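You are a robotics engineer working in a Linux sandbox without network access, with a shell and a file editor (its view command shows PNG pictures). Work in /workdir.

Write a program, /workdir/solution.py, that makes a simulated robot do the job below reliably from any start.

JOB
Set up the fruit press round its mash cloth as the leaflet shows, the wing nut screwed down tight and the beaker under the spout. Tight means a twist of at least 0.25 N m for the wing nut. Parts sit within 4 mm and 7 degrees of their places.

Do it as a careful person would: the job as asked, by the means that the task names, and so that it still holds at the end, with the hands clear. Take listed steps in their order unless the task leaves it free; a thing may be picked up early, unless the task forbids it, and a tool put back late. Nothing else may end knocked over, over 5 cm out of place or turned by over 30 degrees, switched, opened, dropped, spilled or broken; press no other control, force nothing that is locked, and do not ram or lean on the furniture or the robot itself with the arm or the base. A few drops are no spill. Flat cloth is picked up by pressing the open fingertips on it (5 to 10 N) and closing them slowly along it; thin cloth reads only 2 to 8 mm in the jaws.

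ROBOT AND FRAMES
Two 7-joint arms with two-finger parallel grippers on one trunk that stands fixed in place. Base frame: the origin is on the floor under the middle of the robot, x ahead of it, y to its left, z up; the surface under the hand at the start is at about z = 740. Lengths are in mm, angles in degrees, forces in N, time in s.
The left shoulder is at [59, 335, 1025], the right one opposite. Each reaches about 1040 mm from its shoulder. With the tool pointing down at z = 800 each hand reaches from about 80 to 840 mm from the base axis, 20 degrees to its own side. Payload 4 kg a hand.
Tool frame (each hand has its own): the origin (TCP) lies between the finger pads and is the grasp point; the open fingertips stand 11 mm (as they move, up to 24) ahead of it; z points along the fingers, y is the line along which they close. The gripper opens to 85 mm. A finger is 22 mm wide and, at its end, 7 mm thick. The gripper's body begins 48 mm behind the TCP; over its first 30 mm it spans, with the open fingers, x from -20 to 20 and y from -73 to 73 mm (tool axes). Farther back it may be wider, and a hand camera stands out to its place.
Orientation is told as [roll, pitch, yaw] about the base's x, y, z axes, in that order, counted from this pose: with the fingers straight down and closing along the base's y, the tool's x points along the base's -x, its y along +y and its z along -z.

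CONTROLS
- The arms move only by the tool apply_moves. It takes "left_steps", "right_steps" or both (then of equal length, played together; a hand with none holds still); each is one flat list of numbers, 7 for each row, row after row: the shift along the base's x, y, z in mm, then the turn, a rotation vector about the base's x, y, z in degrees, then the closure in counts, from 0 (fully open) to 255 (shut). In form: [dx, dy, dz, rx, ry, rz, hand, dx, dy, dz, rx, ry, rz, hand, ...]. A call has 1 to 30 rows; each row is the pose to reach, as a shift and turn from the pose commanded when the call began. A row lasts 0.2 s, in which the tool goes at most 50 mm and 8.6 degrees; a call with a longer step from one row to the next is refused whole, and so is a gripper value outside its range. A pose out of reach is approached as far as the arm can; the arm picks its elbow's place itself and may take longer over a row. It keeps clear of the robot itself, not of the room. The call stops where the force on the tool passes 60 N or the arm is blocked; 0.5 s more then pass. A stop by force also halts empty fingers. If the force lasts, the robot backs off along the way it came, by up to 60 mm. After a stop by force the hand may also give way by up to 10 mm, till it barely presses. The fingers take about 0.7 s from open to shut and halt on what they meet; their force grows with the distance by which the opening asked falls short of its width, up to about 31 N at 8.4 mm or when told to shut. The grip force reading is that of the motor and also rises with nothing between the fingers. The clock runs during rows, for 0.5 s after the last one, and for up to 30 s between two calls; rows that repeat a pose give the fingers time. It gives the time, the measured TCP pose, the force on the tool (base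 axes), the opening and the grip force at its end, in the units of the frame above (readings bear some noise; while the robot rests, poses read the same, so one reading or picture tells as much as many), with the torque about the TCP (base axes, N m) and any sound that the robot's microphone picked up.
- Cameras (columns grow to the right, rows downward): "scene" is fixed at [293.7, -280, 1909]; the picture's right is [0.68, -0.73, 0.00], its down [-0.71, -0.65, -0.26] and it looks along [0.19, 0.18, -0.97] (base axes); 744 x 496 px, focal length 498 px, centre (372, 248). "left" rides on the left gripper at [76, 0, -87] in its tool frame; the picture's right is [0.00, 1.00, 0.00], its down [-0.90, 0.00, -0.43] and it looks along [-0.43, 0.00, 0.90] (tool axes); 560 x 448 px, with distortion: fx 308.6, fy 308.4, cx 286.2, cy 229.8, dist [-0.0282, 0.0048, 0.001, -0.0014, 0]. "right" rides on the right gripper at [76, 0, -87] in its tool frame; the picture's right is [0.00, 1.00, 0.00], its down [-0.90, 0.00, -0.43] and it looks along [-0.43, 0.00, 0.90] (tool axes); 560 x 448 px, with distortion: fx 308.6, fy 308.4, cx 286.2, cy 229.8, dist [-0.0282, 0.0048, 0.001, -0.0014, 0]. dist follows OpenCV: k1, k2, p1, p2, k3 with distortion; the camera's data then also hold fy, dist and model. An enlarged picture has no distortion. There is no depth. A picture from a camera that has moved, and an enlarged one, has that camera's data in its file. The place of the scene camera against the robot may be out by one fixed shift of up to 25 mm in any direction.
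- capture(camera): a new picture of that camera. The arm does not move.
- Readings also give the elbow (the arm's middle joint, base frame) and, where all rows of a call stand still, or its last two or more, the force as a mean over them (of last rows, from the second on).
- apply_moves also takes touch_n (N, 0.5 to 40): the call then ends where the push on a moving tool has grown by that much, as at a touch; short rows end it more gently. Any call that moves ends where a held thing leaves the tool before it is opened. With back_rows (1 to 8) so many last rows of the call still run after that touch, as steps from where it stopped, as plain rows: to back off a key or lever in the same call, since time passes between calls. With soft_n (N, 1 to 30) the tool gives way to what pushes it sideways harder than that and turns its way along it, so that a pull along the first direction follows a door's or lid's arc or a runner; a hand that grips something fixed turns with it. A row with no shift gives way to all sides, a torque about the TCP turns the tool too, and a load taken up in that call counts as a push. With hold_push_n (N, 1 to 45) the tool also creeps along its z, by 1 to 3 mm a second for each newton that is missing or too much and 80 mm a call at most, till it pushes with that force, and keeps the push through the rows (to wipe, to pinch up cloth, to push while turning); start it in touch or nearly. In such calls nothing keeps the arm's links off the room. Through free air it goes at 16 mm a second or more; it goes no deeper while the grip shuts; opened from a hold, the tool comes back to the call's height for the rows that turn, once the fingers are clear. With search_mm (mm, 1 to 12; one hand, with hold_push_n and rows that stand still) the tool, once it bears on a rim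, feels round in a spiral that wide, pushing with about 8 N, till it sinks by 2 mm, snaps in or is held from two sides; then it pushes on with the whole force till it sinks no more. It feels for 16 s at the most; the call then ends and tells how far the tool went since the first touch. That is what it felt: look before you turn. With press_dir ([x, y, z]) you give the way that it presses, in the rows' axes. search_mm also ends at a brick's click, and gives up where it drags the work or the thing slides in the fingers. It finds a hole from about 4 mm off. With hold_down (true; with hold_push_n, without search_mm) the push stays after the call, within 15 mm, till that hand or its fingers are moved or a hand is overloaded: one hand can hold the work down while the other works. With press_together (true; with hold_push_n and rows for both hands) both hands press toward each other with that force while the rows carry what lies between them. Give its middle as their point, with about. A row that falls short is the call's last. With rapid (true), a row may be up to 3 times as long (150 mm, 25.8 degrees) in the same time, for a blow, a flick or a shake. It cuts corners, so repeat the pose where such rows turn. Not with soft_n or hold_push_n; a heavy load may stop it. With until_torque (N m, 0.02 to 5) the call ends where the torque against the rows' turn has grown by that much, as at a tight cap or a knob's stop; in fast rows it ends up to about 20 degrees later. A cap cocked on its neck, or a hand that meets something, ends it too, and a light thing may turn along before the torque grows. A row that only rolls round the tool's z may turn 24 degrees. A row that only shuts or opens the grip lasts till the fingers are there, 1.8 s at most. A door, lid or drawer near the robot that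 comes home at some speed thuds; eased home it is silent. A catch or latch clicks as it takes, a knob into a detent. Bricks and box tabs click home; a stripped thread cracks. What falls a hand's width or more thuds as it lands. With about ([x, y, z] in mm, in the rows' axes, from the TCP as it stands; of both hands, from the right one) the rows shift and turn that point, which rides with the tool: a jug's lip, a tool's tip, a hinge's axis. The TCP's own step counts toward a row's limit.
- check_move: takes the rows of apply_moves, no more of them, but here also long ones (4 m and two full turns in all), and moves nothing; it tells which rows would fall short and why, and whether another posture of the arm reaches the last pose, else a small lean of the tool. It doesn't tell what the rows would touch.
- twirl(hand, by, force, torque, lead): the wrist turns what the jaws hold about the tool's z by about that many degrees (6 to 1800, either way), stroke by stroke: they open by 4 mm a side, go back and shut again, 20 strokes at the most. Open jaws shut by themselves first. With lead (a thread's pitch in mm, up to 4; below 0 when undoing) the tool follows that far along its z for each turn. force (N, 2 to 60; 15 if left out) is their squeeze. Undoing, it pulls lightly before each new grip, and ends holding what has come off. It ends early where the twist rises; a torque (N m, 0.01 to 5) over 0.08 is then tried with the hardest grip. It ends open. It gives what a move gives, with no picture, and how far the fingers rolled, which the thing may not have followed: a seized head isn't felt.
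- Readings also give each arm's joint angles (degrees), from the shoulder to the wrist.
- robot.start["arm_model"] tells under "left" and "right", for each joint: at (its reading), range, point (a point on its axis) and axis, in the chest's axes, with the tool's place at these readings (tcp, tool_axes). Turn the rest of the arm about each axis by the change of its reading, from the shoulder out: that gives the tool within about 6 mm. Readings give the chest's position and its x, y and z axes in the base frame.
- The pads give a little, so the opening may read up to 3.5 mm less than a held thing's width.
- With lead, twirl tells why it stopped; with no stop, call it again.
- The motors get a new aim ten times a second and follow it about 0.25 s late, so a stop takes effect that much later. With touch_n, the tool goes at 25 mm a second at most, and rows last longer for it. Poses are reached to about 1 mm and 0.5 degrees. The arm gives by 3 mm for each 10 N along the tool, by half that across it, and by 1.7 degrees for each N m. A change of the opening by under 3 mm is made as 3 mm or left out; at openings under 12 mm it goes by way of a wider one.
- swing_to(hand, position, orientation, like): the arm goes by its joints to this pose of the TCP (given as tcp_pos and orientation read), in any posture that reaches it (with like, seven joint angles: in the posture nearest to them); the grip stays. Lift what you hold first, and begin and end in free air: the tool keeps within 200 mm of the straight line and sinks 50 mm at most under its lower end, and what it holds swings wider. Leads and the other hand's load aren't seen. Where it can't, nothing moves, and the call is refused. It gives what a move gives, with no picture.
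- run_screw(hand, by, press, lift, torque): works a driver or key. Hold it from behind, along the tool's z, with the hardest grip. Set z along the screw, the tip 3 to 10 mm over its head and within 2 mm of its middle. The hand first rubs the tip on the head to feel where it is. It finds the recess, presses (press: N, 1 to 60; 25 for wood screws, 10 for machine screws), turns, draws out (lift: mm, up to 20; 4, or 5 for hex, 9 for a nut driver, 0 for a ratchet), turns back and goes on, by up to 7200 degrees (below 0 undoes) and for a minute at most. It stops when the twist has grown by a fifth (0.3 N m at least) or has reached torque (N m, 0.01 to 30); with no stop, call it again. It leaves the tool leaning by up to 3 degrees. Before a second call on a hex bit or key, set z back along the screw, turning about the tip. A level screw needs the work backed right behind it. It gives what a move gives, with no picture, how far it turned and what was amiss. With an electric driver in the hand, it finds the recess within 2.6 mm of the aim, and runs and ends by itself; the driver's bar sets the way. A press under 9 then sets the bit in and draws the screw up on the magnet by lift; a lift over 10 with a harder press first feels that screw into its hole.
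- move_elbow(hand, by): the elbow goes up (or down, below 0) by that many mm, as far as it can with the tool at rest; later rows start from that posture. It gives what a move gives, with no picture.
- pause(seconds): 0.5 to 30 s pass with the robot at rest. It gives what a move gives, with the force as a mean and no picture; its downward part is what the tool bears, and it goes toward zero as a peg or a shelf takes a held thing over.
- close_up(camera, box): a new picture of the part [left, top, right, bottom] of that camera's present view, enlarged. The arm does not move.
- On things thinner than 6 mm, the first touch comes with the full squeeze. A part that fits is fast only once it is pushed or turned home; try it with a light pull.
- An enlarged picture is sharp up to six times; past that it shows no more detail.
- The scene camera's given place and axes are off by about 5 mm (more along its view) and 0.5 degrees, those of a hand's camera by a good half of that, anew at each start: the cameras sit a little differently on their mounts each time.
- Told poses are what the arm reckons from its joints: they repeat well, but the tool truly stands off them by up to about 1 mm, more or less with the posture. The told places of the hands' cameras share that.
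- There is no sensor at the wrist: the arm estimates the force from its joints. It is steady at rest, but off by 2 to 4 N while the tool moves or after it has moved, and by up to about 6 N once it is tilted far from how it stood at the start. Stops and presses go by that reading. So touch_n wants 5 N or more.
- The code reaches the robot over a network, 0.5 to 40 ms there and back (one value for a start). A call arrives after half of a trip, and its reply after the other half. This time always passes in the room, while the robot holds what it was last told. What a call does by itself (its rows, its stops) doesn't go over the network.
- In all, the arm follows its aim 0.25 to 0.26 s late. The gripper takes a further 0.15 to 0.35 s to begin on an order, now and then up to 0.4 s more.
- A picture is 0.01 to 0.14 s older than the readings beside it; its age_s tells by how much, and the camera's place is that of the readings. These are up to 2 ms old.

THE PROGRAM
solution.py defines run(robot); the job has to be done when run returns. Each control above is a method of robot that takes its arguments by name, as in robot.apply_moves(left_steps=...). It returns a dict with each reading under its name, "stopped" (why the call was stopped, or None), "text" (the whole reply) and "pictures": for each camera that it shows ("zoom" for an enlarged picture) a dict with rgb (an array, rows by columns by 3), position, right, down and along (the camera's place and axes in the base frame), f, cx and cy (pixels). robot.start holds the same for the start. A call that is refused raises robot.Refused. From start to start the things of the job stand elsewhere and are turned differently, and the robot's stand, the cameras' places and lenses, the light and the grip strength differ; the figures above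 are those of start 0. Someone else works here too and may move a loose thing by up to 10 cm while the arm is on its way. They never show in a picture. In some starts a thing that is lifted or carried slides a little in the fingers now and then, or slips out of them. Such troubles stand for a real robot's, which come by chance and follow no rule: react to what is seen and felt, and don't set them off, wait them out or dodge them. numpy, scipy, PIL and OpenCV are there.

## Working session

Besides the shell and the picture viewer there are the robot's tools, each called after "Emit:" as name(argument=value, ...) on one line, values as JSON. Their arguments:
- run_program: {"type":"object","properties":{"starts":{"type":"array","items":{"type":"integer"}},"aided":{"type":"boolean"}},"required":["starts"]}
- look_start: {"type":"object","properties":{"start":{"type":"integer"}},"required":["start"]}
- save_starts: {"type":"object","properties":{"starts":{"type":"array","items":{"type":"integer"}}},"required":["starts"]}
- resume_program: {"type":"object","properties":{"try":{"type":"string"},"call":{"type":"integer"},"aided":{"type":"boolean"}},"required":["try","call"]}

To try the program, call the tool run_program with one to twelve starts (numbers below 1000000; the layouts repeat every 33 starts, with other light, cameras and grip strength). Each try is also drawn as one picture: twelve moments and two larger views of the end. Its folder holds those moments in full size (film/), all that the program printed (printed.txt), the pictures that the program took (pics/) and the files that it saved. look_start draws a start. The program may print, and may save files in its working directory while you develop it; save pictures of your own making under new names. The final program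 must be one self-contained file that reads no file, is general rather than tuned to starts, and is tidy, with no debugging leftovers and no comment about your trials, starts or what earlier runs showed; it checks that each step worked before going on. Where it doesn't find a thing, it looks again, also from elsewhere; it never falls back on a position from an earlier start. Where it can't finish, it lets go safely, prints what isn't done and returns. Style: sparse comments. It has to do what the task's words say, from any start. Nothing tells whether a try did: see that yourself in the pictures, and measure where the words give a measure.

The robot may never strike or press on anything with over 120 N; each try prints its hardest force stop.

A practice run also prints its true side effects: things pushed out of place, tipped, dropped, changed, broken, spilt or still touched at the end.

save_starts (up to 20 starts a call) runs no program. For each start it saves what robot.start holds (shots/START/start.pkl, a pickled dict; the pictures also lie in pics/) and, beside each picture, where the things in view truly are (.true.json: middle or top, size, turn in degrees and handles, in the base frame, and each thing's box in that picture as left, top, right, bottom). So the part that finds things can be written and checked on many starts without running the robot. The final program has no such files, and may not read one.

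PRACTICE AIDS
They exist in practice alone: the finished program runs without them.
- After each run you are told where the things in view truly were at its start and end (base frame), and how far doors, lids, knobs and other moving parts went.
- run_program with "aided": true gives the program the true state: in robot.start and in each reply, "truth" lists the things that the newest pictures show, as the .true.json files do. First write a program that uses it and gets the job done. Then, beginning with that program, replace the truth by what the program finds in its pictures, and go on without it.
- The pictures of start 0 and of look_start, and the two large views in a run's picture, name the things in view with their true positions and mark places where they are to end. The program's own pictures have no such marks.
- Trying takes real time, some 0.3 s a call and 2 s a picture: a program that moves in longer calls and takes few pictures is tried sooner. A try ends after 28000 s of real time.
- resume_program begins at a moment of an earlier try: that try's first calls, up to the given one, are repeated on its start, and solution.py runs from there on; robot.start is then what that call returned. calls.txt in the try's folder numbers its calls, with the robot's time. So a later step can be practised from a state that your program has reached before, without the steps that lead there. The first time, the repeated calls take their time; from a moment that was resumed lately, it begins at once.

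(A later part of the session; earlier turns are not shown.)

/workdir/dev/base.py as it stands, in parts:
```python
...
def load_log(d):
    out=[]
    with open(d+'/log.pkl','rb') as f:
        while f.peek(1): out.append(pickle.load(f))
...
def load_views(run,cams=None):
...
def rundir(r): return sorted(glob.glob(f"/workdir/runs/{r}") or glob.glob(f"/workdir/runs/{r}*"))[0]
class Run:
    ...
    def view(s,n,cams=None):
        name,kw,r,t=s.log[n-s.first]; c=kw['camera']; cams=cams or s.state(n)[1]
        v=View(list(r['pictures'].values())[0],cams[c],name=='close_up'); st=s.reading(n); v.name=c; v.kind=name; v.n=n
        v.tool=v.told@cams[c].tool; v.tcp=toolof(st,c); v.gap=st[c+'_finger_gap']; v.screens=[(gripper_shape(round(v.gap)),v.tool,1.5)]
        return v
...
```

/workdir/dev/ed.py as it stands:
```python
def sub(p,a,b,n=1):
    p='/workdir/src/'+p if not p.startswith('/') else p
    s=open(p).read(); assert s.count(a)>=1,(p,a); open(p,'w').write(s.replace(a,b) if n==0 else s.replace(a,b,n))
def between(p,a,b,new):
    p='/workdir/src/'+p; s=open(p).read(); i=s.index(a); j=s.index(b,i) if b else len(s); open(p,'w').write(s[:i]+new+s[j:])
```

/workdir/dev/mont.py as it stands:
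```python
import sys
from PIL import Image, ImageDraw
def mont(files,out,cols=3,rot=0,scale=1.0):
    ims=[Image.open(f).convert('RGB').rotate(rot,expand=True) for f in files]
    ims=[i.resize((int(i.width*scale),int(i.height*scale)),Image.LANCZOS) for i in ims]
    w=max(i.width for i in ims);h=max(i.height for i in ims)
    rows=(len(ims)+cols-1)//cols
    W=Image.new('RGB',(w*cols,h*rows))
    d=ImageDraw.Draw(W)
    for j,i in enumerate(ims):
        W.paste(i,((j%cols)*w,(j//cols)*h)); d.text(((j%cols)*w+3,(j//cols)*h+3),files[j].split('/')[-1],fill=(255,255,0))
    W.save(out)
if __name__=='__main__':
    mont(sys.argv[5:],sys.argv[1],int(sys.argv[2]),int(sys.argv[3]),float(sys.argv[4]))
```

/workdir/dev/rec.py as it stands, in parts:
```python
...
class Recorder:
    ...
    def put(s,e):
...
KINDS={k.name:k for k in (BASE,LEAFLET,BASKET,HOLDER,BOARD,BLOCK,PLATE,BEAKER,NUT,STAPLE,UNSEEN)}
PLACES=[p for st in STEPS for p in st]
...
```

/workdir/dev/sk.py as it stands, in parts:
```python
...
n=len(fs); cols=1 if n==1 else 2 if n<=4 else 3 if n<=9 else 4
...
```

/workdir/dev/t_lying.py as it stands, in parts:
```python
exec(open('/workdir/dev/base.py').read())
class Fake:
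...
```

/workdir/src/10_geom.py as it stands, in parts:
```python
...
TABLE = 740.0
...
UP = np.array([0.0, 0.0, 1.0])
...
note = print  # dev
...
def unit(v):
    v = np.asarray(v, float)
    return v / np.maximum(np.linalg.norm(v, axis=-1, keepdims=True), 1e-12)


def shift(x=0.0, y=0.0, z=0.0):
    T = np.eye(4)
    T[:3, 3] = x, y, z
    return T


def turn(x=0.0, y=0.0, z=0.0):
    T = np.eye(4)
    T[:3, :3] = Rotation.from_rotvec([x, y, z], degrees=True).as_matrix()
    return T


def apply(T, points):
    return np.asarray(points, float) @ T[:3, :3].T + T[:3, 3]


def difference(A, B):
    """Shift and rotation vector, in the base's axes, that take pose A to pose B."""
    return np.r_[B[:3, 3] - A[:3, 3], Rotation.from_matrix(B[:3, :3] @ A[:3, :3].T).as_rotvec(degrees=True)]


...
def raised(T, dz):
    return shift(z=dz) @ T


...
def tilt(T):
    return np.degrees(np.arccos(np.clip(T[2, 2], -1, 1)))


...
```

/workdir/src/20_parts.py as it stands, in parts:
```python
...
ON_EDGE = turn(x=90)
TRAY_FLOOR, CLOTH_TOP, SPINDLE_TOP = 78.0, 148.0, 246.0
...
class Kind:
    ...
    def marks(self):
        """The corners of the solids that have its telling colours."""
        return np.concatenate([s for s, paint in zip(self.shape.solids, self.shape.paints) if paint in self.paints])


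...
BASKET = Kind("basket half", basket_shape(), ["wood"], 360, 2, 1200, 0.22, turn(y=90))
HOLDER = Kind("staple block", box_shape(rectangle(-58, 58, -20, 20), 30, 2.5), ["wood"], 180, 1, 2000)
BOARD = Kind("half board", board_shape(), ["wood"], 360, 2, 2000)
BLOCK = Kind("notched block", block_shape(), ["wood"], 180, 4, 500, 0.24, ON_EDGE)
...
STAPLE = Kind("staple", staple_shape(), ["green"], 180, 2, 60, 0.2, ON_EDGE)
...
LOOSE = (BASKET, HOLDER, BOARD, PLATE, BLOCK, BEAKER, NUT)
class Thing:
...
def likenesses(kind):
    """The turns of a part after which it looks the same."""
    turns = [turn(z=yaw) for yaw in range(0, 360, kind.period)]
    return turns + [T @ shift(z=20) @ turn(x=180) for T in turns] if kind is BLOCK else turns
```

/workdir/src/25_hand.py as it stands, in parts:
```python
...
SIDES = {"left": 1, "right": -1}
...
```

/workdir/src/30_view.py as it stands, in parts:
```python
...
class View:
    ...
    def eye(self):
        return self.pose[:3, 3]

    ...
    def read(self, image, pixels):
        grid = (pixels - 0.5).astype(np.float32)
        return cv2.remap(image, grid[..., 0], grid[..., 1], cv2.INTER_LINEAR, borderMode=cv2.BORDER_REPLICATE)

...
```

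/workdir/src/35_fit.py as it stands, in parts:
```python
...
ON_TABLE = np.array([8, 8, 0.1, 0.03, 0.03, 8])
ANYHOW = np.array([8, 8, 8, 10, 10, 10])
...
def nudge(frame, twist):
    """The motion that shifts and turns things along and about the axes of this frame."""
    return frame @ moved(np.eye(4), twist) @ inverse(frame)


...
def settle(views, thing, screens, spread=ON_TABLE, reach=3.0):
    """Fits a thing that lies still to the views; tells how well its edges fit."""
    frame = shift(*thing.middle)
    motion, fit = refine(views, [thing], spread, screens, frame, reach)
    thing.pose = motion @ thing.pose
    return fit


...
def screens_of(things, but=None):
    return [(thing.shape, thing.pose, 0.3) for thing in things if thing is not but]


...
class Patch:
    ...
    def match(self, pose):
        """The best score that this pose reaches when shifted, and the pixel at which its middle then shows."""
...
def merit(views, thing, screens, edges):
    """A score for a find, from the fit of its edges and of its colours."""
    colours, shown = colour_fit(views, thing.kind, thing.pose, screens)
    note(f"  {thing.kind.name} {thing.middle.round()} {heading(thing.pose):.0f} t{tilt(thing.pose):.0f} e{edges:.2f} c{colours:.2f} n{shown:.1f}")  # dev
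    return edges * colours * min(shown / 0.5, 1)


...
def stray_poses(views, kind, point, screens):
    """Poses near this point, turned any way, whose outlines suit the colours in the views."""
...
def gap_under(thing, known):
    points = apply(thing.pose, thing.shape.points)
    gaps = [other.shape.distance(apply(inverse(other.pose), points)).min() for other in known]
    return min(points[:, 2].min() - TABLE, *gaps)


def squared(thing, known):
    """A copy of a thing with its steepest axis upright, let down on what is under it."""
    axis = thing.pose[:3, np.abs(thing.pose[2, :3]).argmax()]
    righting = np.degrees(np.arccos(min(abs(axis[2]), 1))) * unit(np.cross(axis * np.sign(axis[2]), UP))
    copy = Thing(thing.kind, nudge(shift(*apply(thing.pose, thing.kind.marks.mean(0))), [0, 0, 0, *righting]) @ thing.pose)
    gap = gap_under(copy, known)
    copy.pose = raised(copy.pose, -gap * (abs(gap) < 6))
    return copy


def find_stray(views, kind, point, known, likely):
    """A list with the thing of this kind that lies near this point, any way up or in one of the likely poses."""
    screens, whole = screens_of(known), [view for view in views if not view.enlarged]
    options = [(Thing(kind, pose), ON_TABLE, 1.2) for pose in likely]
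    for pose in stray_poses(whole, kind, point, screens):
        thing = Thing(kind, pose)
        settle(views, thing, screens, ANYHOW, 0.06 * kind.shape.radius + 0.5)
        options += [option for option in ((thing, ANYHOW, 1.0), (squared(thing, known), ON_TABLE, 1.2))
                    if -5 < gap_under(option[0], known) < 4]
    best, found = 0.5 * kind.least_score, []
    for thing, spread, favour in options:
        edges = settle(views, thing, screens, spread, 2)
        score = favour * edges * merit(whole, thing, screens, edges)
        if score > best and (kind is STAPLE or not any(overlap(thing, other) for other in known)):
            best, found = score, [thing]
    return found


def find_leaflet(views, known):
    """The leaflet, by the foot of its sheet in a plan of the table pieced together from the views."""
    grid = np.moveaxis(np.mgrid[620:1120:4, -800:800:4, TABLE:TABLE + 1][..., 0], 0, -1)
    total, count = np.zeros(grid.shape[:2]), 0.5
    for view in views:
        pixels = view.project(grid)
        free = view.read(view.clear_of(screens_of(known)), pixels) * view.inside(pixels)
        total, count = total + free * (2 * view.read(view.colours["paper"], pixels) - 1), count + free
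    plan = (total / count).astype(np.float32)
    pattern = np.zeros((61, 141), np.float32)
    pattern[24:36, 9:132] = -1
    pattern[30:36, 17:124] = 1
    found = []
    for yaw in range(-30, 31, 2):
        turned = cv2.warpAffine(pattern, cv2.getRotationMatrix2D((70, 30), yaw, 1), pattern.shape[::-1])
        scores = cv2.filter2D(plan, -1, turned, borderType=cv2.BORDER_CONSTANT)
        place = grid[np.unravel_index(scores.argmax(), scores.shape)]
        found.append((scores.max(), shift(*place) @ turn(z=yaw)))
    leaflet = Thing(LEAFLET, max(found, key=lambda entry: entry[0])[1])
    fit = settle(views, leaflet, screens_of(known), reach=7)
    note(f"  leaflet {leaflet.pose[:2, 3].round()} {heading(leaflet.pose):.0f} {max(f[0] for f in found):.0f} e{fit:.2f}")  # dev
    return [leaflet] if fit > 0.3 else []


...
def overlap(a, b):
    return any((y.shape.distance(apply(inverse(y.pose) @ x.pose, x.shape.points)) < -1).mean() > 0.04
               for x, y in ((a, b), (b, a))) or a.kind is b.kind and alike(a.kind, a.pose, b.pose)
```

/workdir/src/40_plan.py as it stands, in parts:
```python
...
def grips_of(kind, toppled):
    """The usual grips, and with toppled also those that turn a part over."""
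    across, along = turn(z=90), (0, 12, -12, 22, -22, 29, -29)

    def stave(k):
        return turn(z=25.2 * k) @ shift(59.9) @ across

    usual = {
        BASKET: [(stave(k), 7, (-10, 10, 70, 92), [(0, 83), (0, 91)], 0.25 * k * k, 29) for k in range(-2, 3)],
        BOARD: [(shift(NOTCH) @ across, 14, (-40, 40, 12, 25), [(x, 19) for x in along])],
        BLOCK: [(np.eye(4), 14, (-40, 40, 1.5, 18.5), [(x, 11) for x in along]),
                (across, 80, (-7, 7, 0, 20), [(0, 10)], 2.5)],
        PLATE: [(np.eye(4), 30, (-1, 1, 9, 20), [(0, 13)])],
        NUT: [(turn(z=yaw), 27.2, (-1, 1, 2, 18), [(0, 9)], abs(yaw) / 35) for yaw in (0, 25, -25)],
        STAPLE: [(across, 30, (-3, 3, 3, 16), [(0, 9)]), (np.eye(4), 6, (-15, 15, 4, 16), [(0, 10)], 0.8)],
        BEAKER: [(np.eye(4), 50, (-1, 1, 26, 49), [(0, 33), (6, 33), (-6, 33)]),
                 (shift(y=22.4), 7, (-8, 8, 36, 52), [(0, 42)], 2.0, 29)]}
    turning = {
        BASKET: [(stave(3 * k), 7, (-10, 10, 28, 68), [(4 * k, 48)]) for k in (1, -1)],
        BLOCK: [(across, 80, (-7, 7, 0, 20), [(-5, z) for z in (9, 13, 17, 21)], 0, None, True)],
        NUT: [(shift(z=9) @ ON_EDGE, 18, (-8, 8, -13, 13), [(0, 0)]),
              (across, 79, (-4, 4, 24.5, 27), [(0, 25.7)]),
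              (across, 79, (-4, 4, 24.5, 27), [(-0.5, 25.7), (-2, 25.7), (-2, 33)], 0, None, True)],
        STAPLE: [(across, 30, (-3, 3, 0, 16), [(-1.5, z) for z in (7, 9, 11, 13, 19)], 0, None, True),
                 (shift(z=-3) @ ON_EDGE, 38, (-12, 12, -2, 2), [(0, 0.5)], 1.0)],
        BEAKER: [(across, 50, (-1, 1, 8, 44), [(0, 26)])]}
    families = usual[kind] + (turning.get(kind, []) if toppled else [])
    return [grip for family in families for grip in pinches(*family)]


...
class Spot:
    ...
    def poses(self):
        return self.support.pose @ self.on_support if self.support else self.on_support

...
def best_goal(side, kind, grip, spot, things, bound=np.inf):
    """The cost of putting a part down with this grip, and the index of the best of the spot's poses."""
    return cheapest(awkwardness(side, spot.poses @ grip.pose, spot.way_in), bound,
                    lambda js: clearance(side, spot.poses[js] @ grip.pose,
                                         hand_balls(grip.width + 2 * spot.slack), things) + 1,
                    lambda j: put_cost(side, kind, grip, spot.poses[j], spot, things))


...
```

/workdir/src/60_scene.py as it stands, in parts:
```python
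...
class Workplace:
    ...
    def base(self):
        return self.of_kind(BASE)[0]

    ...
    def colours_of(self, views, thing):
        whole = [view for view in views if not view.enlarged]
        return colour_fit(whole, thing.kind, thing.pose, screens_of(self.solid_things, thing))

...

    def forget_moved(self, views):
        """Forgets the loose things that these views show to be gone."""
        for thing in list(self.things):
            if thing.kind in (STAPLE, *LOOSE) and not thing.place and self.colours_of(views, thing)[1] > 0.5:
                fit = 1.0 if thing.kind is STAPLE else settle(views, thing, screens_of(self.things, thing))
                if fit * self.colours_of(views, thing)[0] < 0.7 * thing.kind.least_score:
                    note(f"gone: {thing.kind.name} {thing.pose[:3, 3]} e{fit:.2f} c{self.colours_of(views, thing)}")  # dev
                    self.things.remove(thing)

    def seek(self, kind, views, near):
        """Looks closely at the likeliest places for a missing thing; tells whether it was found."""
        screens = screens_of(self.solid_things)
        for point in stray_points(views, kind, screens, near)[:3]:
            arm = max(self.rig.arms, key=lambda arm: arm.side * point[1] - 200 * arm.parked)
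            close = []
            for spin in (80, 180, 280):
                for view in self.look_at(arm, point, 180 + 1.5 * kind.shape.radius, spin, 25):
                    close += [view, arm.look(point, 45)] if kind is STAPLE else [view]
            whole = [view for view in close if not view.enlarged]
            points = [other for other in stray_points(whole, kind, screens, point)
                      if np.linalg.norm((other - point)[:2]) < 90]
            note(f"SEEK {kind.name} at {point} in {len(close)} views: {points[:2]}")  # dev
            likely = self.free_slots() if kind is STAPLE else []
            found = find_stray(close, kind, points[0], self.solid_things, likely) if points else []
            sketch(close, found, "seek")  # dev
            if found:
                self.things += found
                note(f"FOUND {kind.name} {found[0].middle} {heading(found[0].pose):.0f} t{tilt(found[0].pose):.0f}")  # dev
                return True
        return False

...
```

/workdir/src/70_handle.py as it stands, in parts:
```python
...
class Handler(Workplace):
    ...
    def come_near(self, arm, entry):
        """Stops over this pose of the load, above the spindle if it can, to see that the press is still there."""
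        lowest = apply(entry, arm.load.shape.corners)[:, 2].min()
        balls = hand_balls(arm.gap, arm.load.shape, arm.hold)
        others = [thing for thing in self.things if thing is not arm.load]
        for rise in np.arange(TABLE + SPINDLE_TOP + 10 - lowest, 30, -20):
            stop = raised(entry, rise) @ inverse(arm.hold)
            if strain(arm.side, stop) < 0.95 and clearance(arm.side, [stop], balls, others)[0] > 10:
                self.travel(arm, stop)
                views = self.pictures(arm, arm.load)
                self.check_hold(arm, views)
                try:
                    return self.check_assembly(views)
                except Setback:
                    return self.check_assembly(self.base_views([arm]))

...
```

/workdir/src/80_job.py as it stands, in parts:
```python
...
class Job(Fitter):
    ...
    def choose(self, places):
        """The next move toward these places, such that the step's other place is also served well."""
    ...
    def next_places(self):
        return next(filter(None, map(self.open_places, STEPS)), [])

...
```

```bash
cd /workdir; for s in 7 13; do echo == $s; grep -E "TEST|SETBACK|gone|FOUND|SEEK|PRESS|base fits|detour" runs/029_start$s/notes.txt | cut -c1-170 | head -40; done; for s in 5 15; do echo == $s; grep -E "TEST|SETBACK|gone|FOUND|PRESS|base fits|detour" runs/029_start$s/notes.txt | cut -c1-130 | head -40; done
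```

```text
== 7
[33] base fits [0.65 0.77 0.91 0.86 0.91 0.89 0.9  0.91 0.92 0.9  0.89 0.86]
[42] TEST DROP basket half at [686.76 508.17 766.07]
[42] SETBACK test drop
[61] SEEK basket half at [689.92 502.08 726.79] in 3 views: [array([683.64, 490.65, 773.54])]
[61] FOUND basket half [681.03 482.64 785.89] -106 t0
[117] TEST DROP staple at [ 696.99 -109.37  852.94]
[117] SETBACK test drop
[140] SEEK staple at [717.42 -48.69 751.37] in 6 views: [array([719.69, -49.13, 758.7 ]), array([ 717.31, -100.03,  849.7 ])]
[140] FOUND staple [719.66 -47.01 759.01] -110 t180
[167] SETBACK the staple cannot be brought to its place
[181] SETBACK the staple cannot be brought to its place
[216] SETBACK the staple cannot be brought to its place
[250] SETBACK the staple cannot be brought to its place
== 13
[32] base fits [0.9  0.89 0.87 0.83 0.77 0.92 0.89 0.92 0.91 0.89 0.9  0.92 0.88]
[32] TEST MOVE basket half by [ 18.8  -82.23] from [716.8  346.12]
[35] SETBACK the basket half is not where it was
[55] SEEK basket half at [680.76 308.69 821.77] in 3 views: [array([689.55, 347.54, 796.7 ])]
[55] FOUND basket half [683.32 346.34 786.  ] 180 t0
[97] TEST MOVE press base by [-26.23  -4.59] from [655.31 -21.42]
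[112] PRESS MOVED [25.65  4.3  -0.   -0.    0.    0.  ]
[149] SETBACK the half board is not where it was
[168] SEEK half board at [557.78 280.22 745.81] in 3 views: [array([558.35, 278.56, 750.  ])]
[168] FOUND half board [565.49 284.74 751.53] 49 t0
[188] TEST MOVE press base by [-19.27  90.98] from [655.59 -21.75]
[199] PRESS MOVED [ 19.14 -90.81  -0.    -0.     0.    -0.06]
[228] TEST MOVE notched block by [-52.4   58.21] from [ 596.38 -271.13]
[230] SETBACK the notched block is not where it was
[249] SEEK notched block at [ 597.2  -271.91  748.22] in 3 views: [array([ 597.2 , -271.88,  746.46]), array([ 605.27, -195.19,  866.42])]
[249] FOUND notched block [ 596.73 -271.58  751.44] 121 t0
[280] TEST DROP notched block at [ 740.27 -279.33  782.63]
[280] SETBACK test drop
[301] SEEK notched block at [ 728.63 -281.93  750.  ] in 3 views: [array([ 729.19, -281.47,  740.91]), array([ 663.43, -303.13,  919.63])]
[301] FOUND notched block [ 727.11 -281.87  747.08] 97 t90
[301] === detour notched block right cost 1.5 width 80 lean 6 clock 651.0
[318] === detour notched block right cost 5.1 width 80 lean 66 clock 710.9
[387] TEST DROP pressure plate at [ 504.84 -178.84  850.81]
[387] SETBACK test drop
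[407] SEEK pressure plate at [ 492.35 -181.54  743.86] in 3 views: [array([ 492.59, -181.94,  739.45])]
[407] FOUND pressure plate [ 492.35 -181.73  750.13] -166 t0
[434] TEST DROP wing nut at [ 556.14 -501.16  782.66]
[434] SETBACK test drop
[454] SEEK wing nut at [ 558.85 -541.06  751.33] in 3 views: [array([ 558.17, -542.21,  745.37]), array([ 494.49, -483.57,  905.64])]
[454] FOUND wing nut [ 559.43 -538.91  753.81] 167 t90
[454] === detour wing nut right cost 3.5 width 79 lean 26 clock 966.2
[595] TEST DROP beaker at [ 444.08 -315.72  879.14]
[595] SETBACK test drop
[646] SETBACK no beaker is in sight
[695] SETBACK no beaker is in sight
[744] SETBACK no beaker is in sight
== 5
[33] base fits [0.72 0.94 0.89 0.86 0.77 0.85 0.83 0.84 0.88 0.83 0.92 0.91 0.9 ]
[33] TEST MOVE basket half by [-0.29 28.27] from [692.51 327.99]
[36] SETBACK the basket half is not where it was
[55] FOUND basket half [716.5  305.42 785.93] -43 t0
[75] TEST MOVE press base by [64.97 18.37] from [639.89 -43.48]
[87] PRESS MOVED [-65.36 -16.45  -0.    -0.    -0.     0.56]
[123] TEST MOVE staple block by [28.02 -6.84] from [ 570.48 -248.83]
[126] SETBACK the staple is not where it was
[138] gone: staple block [ 597.58 -256.46  740.21] e0.20 c(np.float32(0.077220164), np.float32(3.108111))
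[145] FOUND staple block [ 570.38 -249.59  757.94] -103 t0
[155] FOUND staple [ 577.86 -218.49  770.25] -103 t0
[181] TEST MOVE half board by [82.48 26.59] from [359.96 124.8 ]
[183] SETBACK the half board is not where it was
[203] FOUND half board [386.91 117.21 750.87] -16 t1
[224] TEST MOVE half board by [27.55 21.03] from [360.45 124.81]
[227] SETBACK the half board is not where it was
[246] FOUND half board [386.87 117.24 750.82] -16 t0
[306] TEST MOVE notched block by [-31.58  24.4 ] from [ 415.58 -198.34]
[325] TEST MOVE press base by [-21.3   42.43] from [638.49 -42.07]
[328] SETBACK the notched block is not where it was
[336] PRESS MOVED [ 22.07 -42.23   0.    -0.    -0.     0.11]
[348] FOUND notched block [ 416.06 -199.45  752.4 ] 64 t1
[368] TEST MOVE pressure plate by [ 25.32 -18.4 ] from [ 515.77 -497.88]
[371] SETBACK the pressure plate is not where it was
[391] FOUND pressure plate [ 515.49 -498.11  751.59] -16 t1
[421] TEST DROP wing nut at [ 620.14 -455.3   836.48]
[421] SETBACK test drop
[438] FOUND wing nut [ 496.42 -462.13  755.43] 90 t90
[438] === detour wing nut right cost 3.5 width 79 lean 26 clock 967.4
[589] TEST DROP beaker at [ 424.54 -392.47  847.14]
[589] SETBACK test drop
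[607] FOUND beaker [ 490.98 -429.45  767.17] 61 t89
[607] === detour beaker right cost 3.3 width 50 lean 25 clock 1322.1
[624] SETBACK the hand was caught on its way out
[638] gone: beaker [428.96 136.56 740.  ] e0.77 c(np.float32(0.12083322), np.float32(2.0))
[645] FOUND beaker [429.73 135.61 764.63] 3 t0
== 15
[34] base fits [0.72 0.77 0.93 0.9  0.68 0.88 0.84 0.9  0.87 0.88 0.91 0.89 0.88]
[113] TEST DROP staple at [ 638.3  -180.82  795.41]
[113] SETBACK test drop
[136] FOUND staple [ 637.58 -179.56  767.52] 74 t0
[184] TEST MOVE press base by [-29.26  60.99] from [659.12  68.64]
[197] PRESS MOVED [ 28.81 -61.71  -0.     0.     0.    -0.02]
[281] TEST DROP notched block at [ 562.42 -181.37  792.62]
[281] SETBACK test drop
[303] FOUND notched block [ 560.26 -175.47  749.95] -72 t180
[327] SETBACK the pressure plate is not where it was
[339] gone: beaker [ 448.46 -222.35  740.3 ] e0.79 c(np.float32(0.14315173), np.float32(1.2151468))
[345] FOUND pressure plate [ 391.14 -319.22  749.88] -171 t0
[352] FOUND beaker [ 448.11 -223.03  766.28] 23 t0
[365] TEST DROP pressure plate at [ 396.05 -311.71  790.71]
[365] SETBACK test drop
[386] FOUND pressure plate [ 393.21 -315.42  749.86] -168 t0
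[424] TEST MOVE wing nut by [-21.14 -66.21] from [ 718.09 -153.59]
[427] SETBACK the wing nut is not where it was
[447] FOUND wing nut [ 717.56 -152.41  754.71] 80 t0
[567] TEST MOVE beaker by [ 59.31 -68.9 ] from [ 448.34 -223.73]
[569] SETBACK the beaker is not where it was
[589] FOUND beaker [ 448.18 -223.02  766.27] -17 t0
```

```bash
cd /workdir; cat dev/sk.py; python dev/sk.py 029_start7 0.5 140; cat runs/02[6-9]_start*/notes.txt | grep -E "^\[3[0-9]\]   [a-z ]+ \[.* t0 e" | python -c "
import sys,re,collections,numpy as np
D=collections.defaultdict(list)
for l in sys.stdin:
    m=re.match(r'\[\d+\]   ([a-z ]+) \[.* e(\S+) c(\S+) n(\S+)',l); e,c,n=map(float,m.groups()[1:])
    D[m[1]].append((e,c,n))
for k,v in D.items():
    v=np.array(v); th={'beaker':.2,'wing nut':.15}.get(k,.42); g=v[(v[:,0]*v[:,1]>th)]
    print(k,len(g),'e',np.percentile(g[:,0],[0,5,25,50]).round(2),'c',np.percentile(g[:,1],[0,5,25,50]).round(2))
"; ls runs/*/log.pkl
```

```text
import sys,glob
sys.path.insert(0,'/workdir/dev')
from mont import mont
run=sorted(glob.glob(f'/workdir/runs/{sys.argv[1]}*'))[0]
fs=[f for a in sys.argv[3:] for f in sorted(glob.glob(f'{run}/sk_{a}*'))]
n=len(fs); cols=1 if n==1 else 2 if n<=4 else 3 if n<=9 else 4
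mont(fs,'/tmp/a.png',cols,0,float(sys.argv[2]))
basket half 41 e [0.63 0.64 0.67 0.69] c [0.65 0.66 0.74 0.75]
staple block 22 e [0.72 0.74 0.75 0.78] c [0.86 0.87 0.88 0.88]
half board 44 e [0.67 0.69 0.74 0.77] c [0.9  0.91 0.94 0.94]
pressure plate 22 e [0.69 0.7  0.77 0.78] c [0.93 0.93 0.97 0.97]
notched block 88 e [0.57 0.64 0.7  0.72] c [0.9  0.91 0.93 0.94]
beaker 22 e [0.72 0.74 0.75 0.78] c [0.6  0.62 0.66 0.72]
wing nut 26 e [0.32 0.34 0.5  0.56] c [0.45 0.49 0.58 0.64]
runs/005_start0/log.pkl
runs/007_start0/log.pkl
runs/008_start2/log.pkl
runs/009_start1/log.pkl
runs/009_start10/log.pkl
runs/009_start11/log.pkl
runs/009_start2/log.pkl
runs/010_start2/log.pkl
runs/011_start2/log.pkl
runs/012_start2/log.pkl
runs/013_start2/log.pkl
runs/014_start2/log.pkl
runs/015_start2/log.pkl
runs/016_start2/log.pkl
runs/017_start2/log.pkl
runs/018_start2/log.pkl
runs/019_start2/log.pkl
runs/021_start16/log.pkl
runs/022_start16/log.pkl
runs/023_start3/log.pkl
```

View /tmp/a.png

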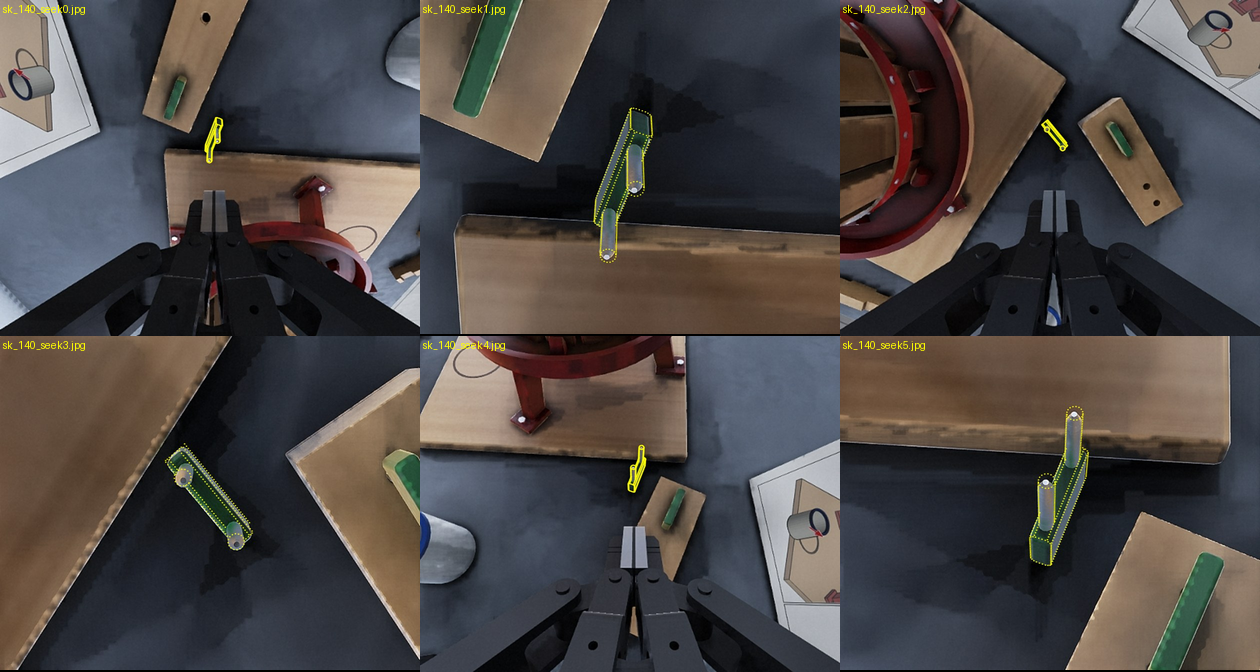

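View /workdir/runs/029_start13/film.png

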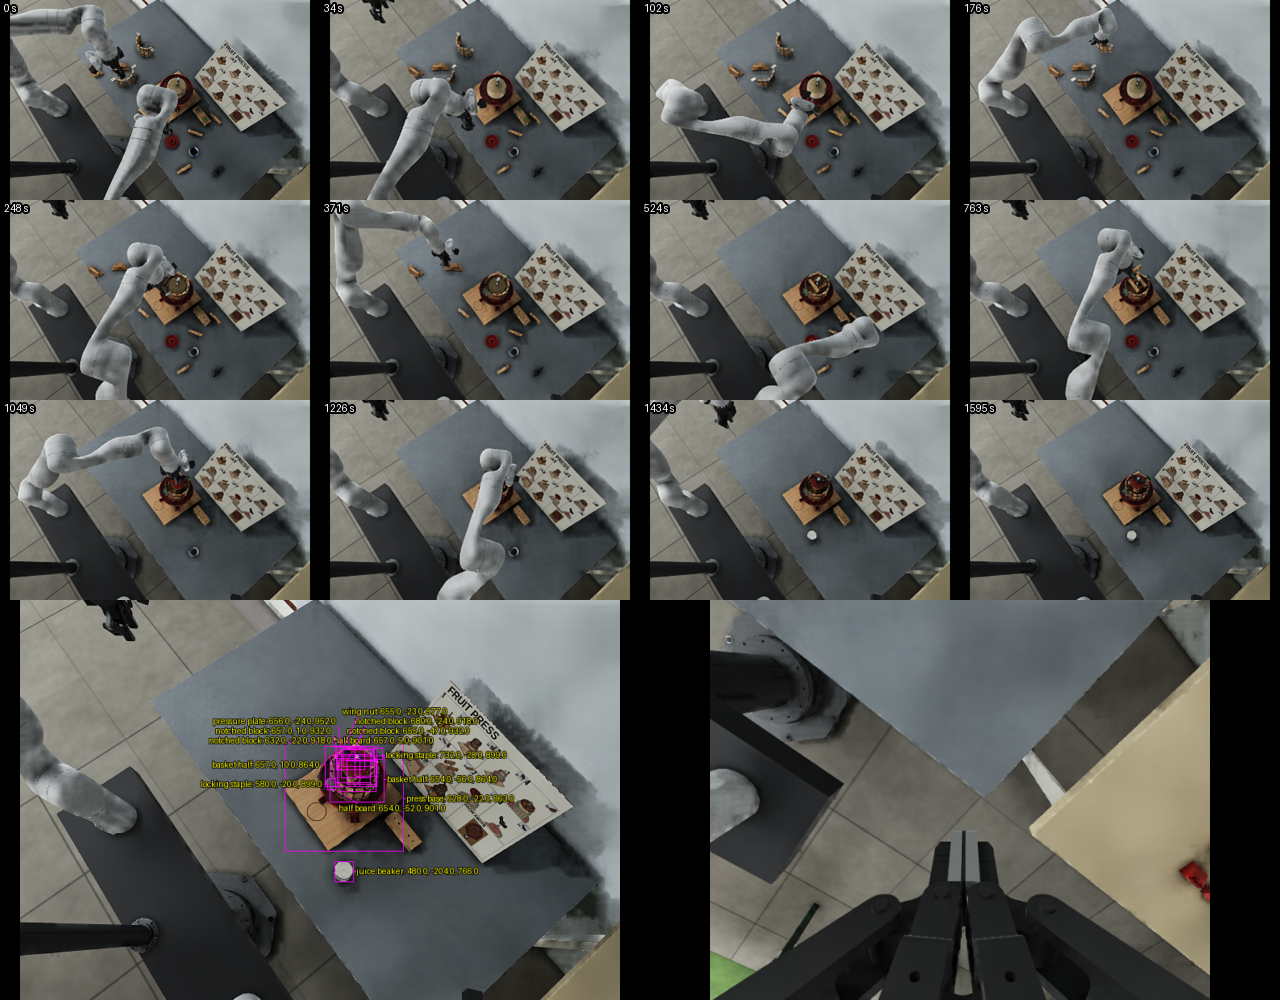

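```bash
cd /workdir; cat > /tmp/e.py <<'E'
exec(open('/workdir/dev/ed.py').read())
sub('20_parts.py','''    return turns + [T @ shift(z=20) @ turn(x=180) for T in turns] if kind is BLOCK else turns''',
'''    flip = shift(z=kind.shape.high[2]) @ turn(x=180)
    return turns + [T @ flip for T in turns] if kind in (BLOCK, HOLDER) else turns''')
sub('20_parts.py','["wood"], 180, 1, 2000)','["wood"], 180, 1, 2000, 0.4)')
between('35_fit.py','def squared','def find_leaflet','''def squared(thing, known):
    """A copy of a thing with its steepest axis upright, let down on what is under it."""
    axis = thing.pose[:3, np.abs(thing.pose[2, :3]).argmax()]
    righting = np.degrees(np.arccos(min(abs(axis[2]), 1))) * unit(np.cross(axis * np.sign(axis[2]), UP))
    pivot = shift(*apply(thing.pose, thing.kind.marks.mean(0)))
    copy = Thing(thing.kind, nudge(pivot, [0, 0, 0, *righting]) @ thing.pose)
    gap = gap_under(copy, known)
    copy.pose = raised(copy.pose, -gap * (abs(gap) < 6))
    return copy


def find_stray(views, kind, point, known, likely):
    """A list with the thing of this kind that lies near this point, any way up or in one of the likely poses."""
    screens, whole = screens_of(known), [view for view in views if not view.enlarged]
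    options = [(Thing(kind, pose), ON_TABLE, 1.2) for pose in likely]
    for pose in stray_poses(whole, kind, point, screens):
        thing = Thing(kind, pose)
        settle(views, thing, screens, ANYHOW, 0.06 * kind.shape.radius + 0.5)
        square = squared(thing, known)
        aslant = np.linalg.norm(difference(thing.pose, square.pose)[3:]) > 4
        options += [option for option in [(square, ON_TABLE, 1.2)] + [(thing, ANYHOW, 1.0)] * int(aslant)
                    if -5 < gap_under(option[0], known) < 4]
    best, found = 0.5 * kind.least_score, []
    for thing, spread, favour in options:
        edges = settle(views, thing, screens, spread, 2)
        score = favour * edges * merit(whole, thing, screens, edges)
        if score > best and (kind is STAPLE or not any(overlap(thing, other) for other in known)):
            thing.pose = min((thing.pose @ same for same in likenesses(kind)), key=tilt)
            best, found = score, [thing]
    return found


''')
between('60_scene.py','    def forget_moved','    def seek','''    def still_there(self, views, thing):
        if self.colours_of(views, thing)[1] < 0.5:
            return True
        least = thing.kind.least_score
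        if thing.kind is STAPLE:
            return self.colours_of(views, thing)[0] > 0.7 * least
        fit = settle(views, thing, screens_of(self.things, thing))
        note(f"  still there? {thing.kind.name} e{fit:.2f} c{self.colours_of(views, thing)[0]:.2f}")  # dev
        return fit > 0.68 or fit > 1.7 * least and fit * self.colours_of(views, thing)[0] > 0.7 * least

    def forget_moved(self, views):
        """Forgets the loose things that these views show to be gone."""
        for thing in list(self.things):
            if thing.kind in (STAPLE, *LOOSE) and not thing.place and not self.still_there(views, thing):
                note(f"gone: {thing.kind.name} {thing.pose[:3, 3]}")  # dev
                self.things.remove(thing)

''')
sub('40_plan.py','''        STAPLE: [(across, 30, (-3, 3, 0, 16), [(-1.5, z) for z in (7, 9, 11, 13, 19)], 0, None, True),
                 (shift(z=-3) @ ON_EDGE, 38, (-12, 12, -2, 2), [(0, 0.5)], 1.0)],
''','''        STAPLE: [(end @ across, 30, (-3, 3, 0, 16), [(-1.5, z) for z in (7, 9, 11, 13, 19)], 0, None, True)
                 for end in (np.eye(4), shift(z=16) @ turn(x=180))]
        + [(shift(z=-3) @ ON_EDGE, 38, (-12, 12, -2, 2), [(0, 0.5)], 1.0)],
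''')
sub('70_handle.py','np.arange(TABLE + SPINDLE_TOP + 10 - lowest, 30, -20)','np.arange(min(TABLE + SPINDLE_TOP + 10 - lowest, 130), 30, -20)')
# recorder: pictures as files
p='/workdir/dev/rec.py'
sub(p,"        with open('log.pkl','ab') as f: pickle.dump(e,f)","""        name,kw,r,t=e
        if isinstance(r,dict) and r.get('pictures'):
            r=dict(r); P=r['pictures']={k:dict(v) for k,v in r['pictures'].items()}
            for k,v in P.items():
                f=f'p_{s.n}_{k}.png'; cv2.imwrite(f,np.asarray(v['rgb'])); v['rgb']=f
        with open('log.pkl','ab') as f: pickle.dump((name,kw,r,t),f)""")
p='/workdir/dev/base.py'
sub(p,"    return out[0] if isinstance(out[0],list) else out","""    out=out[0] if isinstance(out[0],list) else out
    for name,kw,r,t in out:
        for v in (r.get('pictures') or {}).values() if isinstance(r,dict) else ():
            if isinstance(v['rgb'],str): v['rgb']=Lazy(d+'/'+v['rgb'])
    return out
class Lazy:
    def __init__(s,f): s.f=f
    def __array__(s,*a,**k): return cv2.imread(s.f)""")
E
python /tmp/e.py; cat > dev/t_mark.py <<'E'
# plans on from a mark's state: t_mark.py run:call
exec(open('/workdir/dev/base.py').read())
class Fake:
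    start={f'{s}_{k}':v for s in SIDES for k,v in (('tcp_pos',[400,0,1000]),('orientation',[0,0,0]))}
for a in sys.argv[1:]:
    r,n=a.split(':'); M=pickle.load(open(rundir(r)+'/marks.pkl','rb')); st=pickle.loads(M[max(k for k in M if k<=int(n))][1])
    job=Job(Fake()); job.things=[]
    for name,T,p in st['things']:
        t=Thing(KINDS[name],T); t.place=None if p is None else PLACES[p]; job.things.append(t)
    out=[]; t0=time.time(); P=job.next_places()
    while job.next_places() and job.next_places()[0].kind is P[0].kind and len(out)<6:
        try: m=job.choose(job.next_places())
        except Setback as e: out.append('NONE'); break
        u=m.thing; j=best_goal(m.side,u.kind,m.grip,m.spot,[x for x in job.things if x is not u])[1]; l0=180-tilt(m.source@m.grip.pose)
        u.pose=m.spot.poses[j]; u.place=m.spot.place; T=u.pose@m.grip.pose
        if m.spot.support and not u.place: u.pose=raised(u.pose,-4)
        out.append(f"{'PLACE' if u.place else 'bed' if u.toppled else 'stand'}:{'L' if m.side>0 else 'R'}{m.cost:.1f}/{l0:.0f}>{180-tilt(T):.0f}w{m.grip.width}")
    print(a,' '.join(out),f'{time.time()-t0:.0f}s',flush=True)
E
(timeout 500 python dev/t_lying.py 3 staple:over > /tmp/l1.txt 2>&1 &); timeout 500 python dev/t_mark.py 029_start7:170; sleep 60; cat /tmp/l1.txt; grep -A12 "^\[617\]" runs/029_start5/notes.txt | cut -c1-200 | head -24
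```

```text
029_start7:170 NONE 53s
staple over 16 [ 429. -381.] bed:R6.7/24>66w30 PLACE:L6.2/30>60w30 38s
staple over 1 [ 714. -343.] NONE 35s
```

```bash
cd /workdir && ls && wc -l src/*.py && cat dev/mk.sh && cat dev/e3.py && ls runs | tail -20
```

```text
dev
keep
pics
runs
shots
solution.py
src
start0
   178 src/10_geom.py
   189 src/20_parts.py
   126 src/25_hand.py
   190 src/30_view.py
   377 src/35_fit.py
   340 src/40_plan.py
    47 src/45_places.py
   190 src/50_rig.py
   272 src/60_scene.py
   288 src/70_handle.py
    97 src/75_nut.py
   172 src/80_job.py
  2466 total
#!/bin/bash
# usage: mk.sh experiment.py  -> solution.py
cd /workdir; cat src/*.py dev/rec.py "$@" > solution.py
def exp(robot):
    job=Job(robot)
    if 'STATE' not in globals(): job.survey()
    job.work(); job.finish()
run=recorded(exp)
026_start2
026_start6
026_start8
027_start10
027_start12
027_start18
027_start19
027_start3
027_start9
028_start10
028_start12
028_start18
028_start19
028_start9
029_start12
029_start13
029_start15
029_start3
029_start5
029_start7
```

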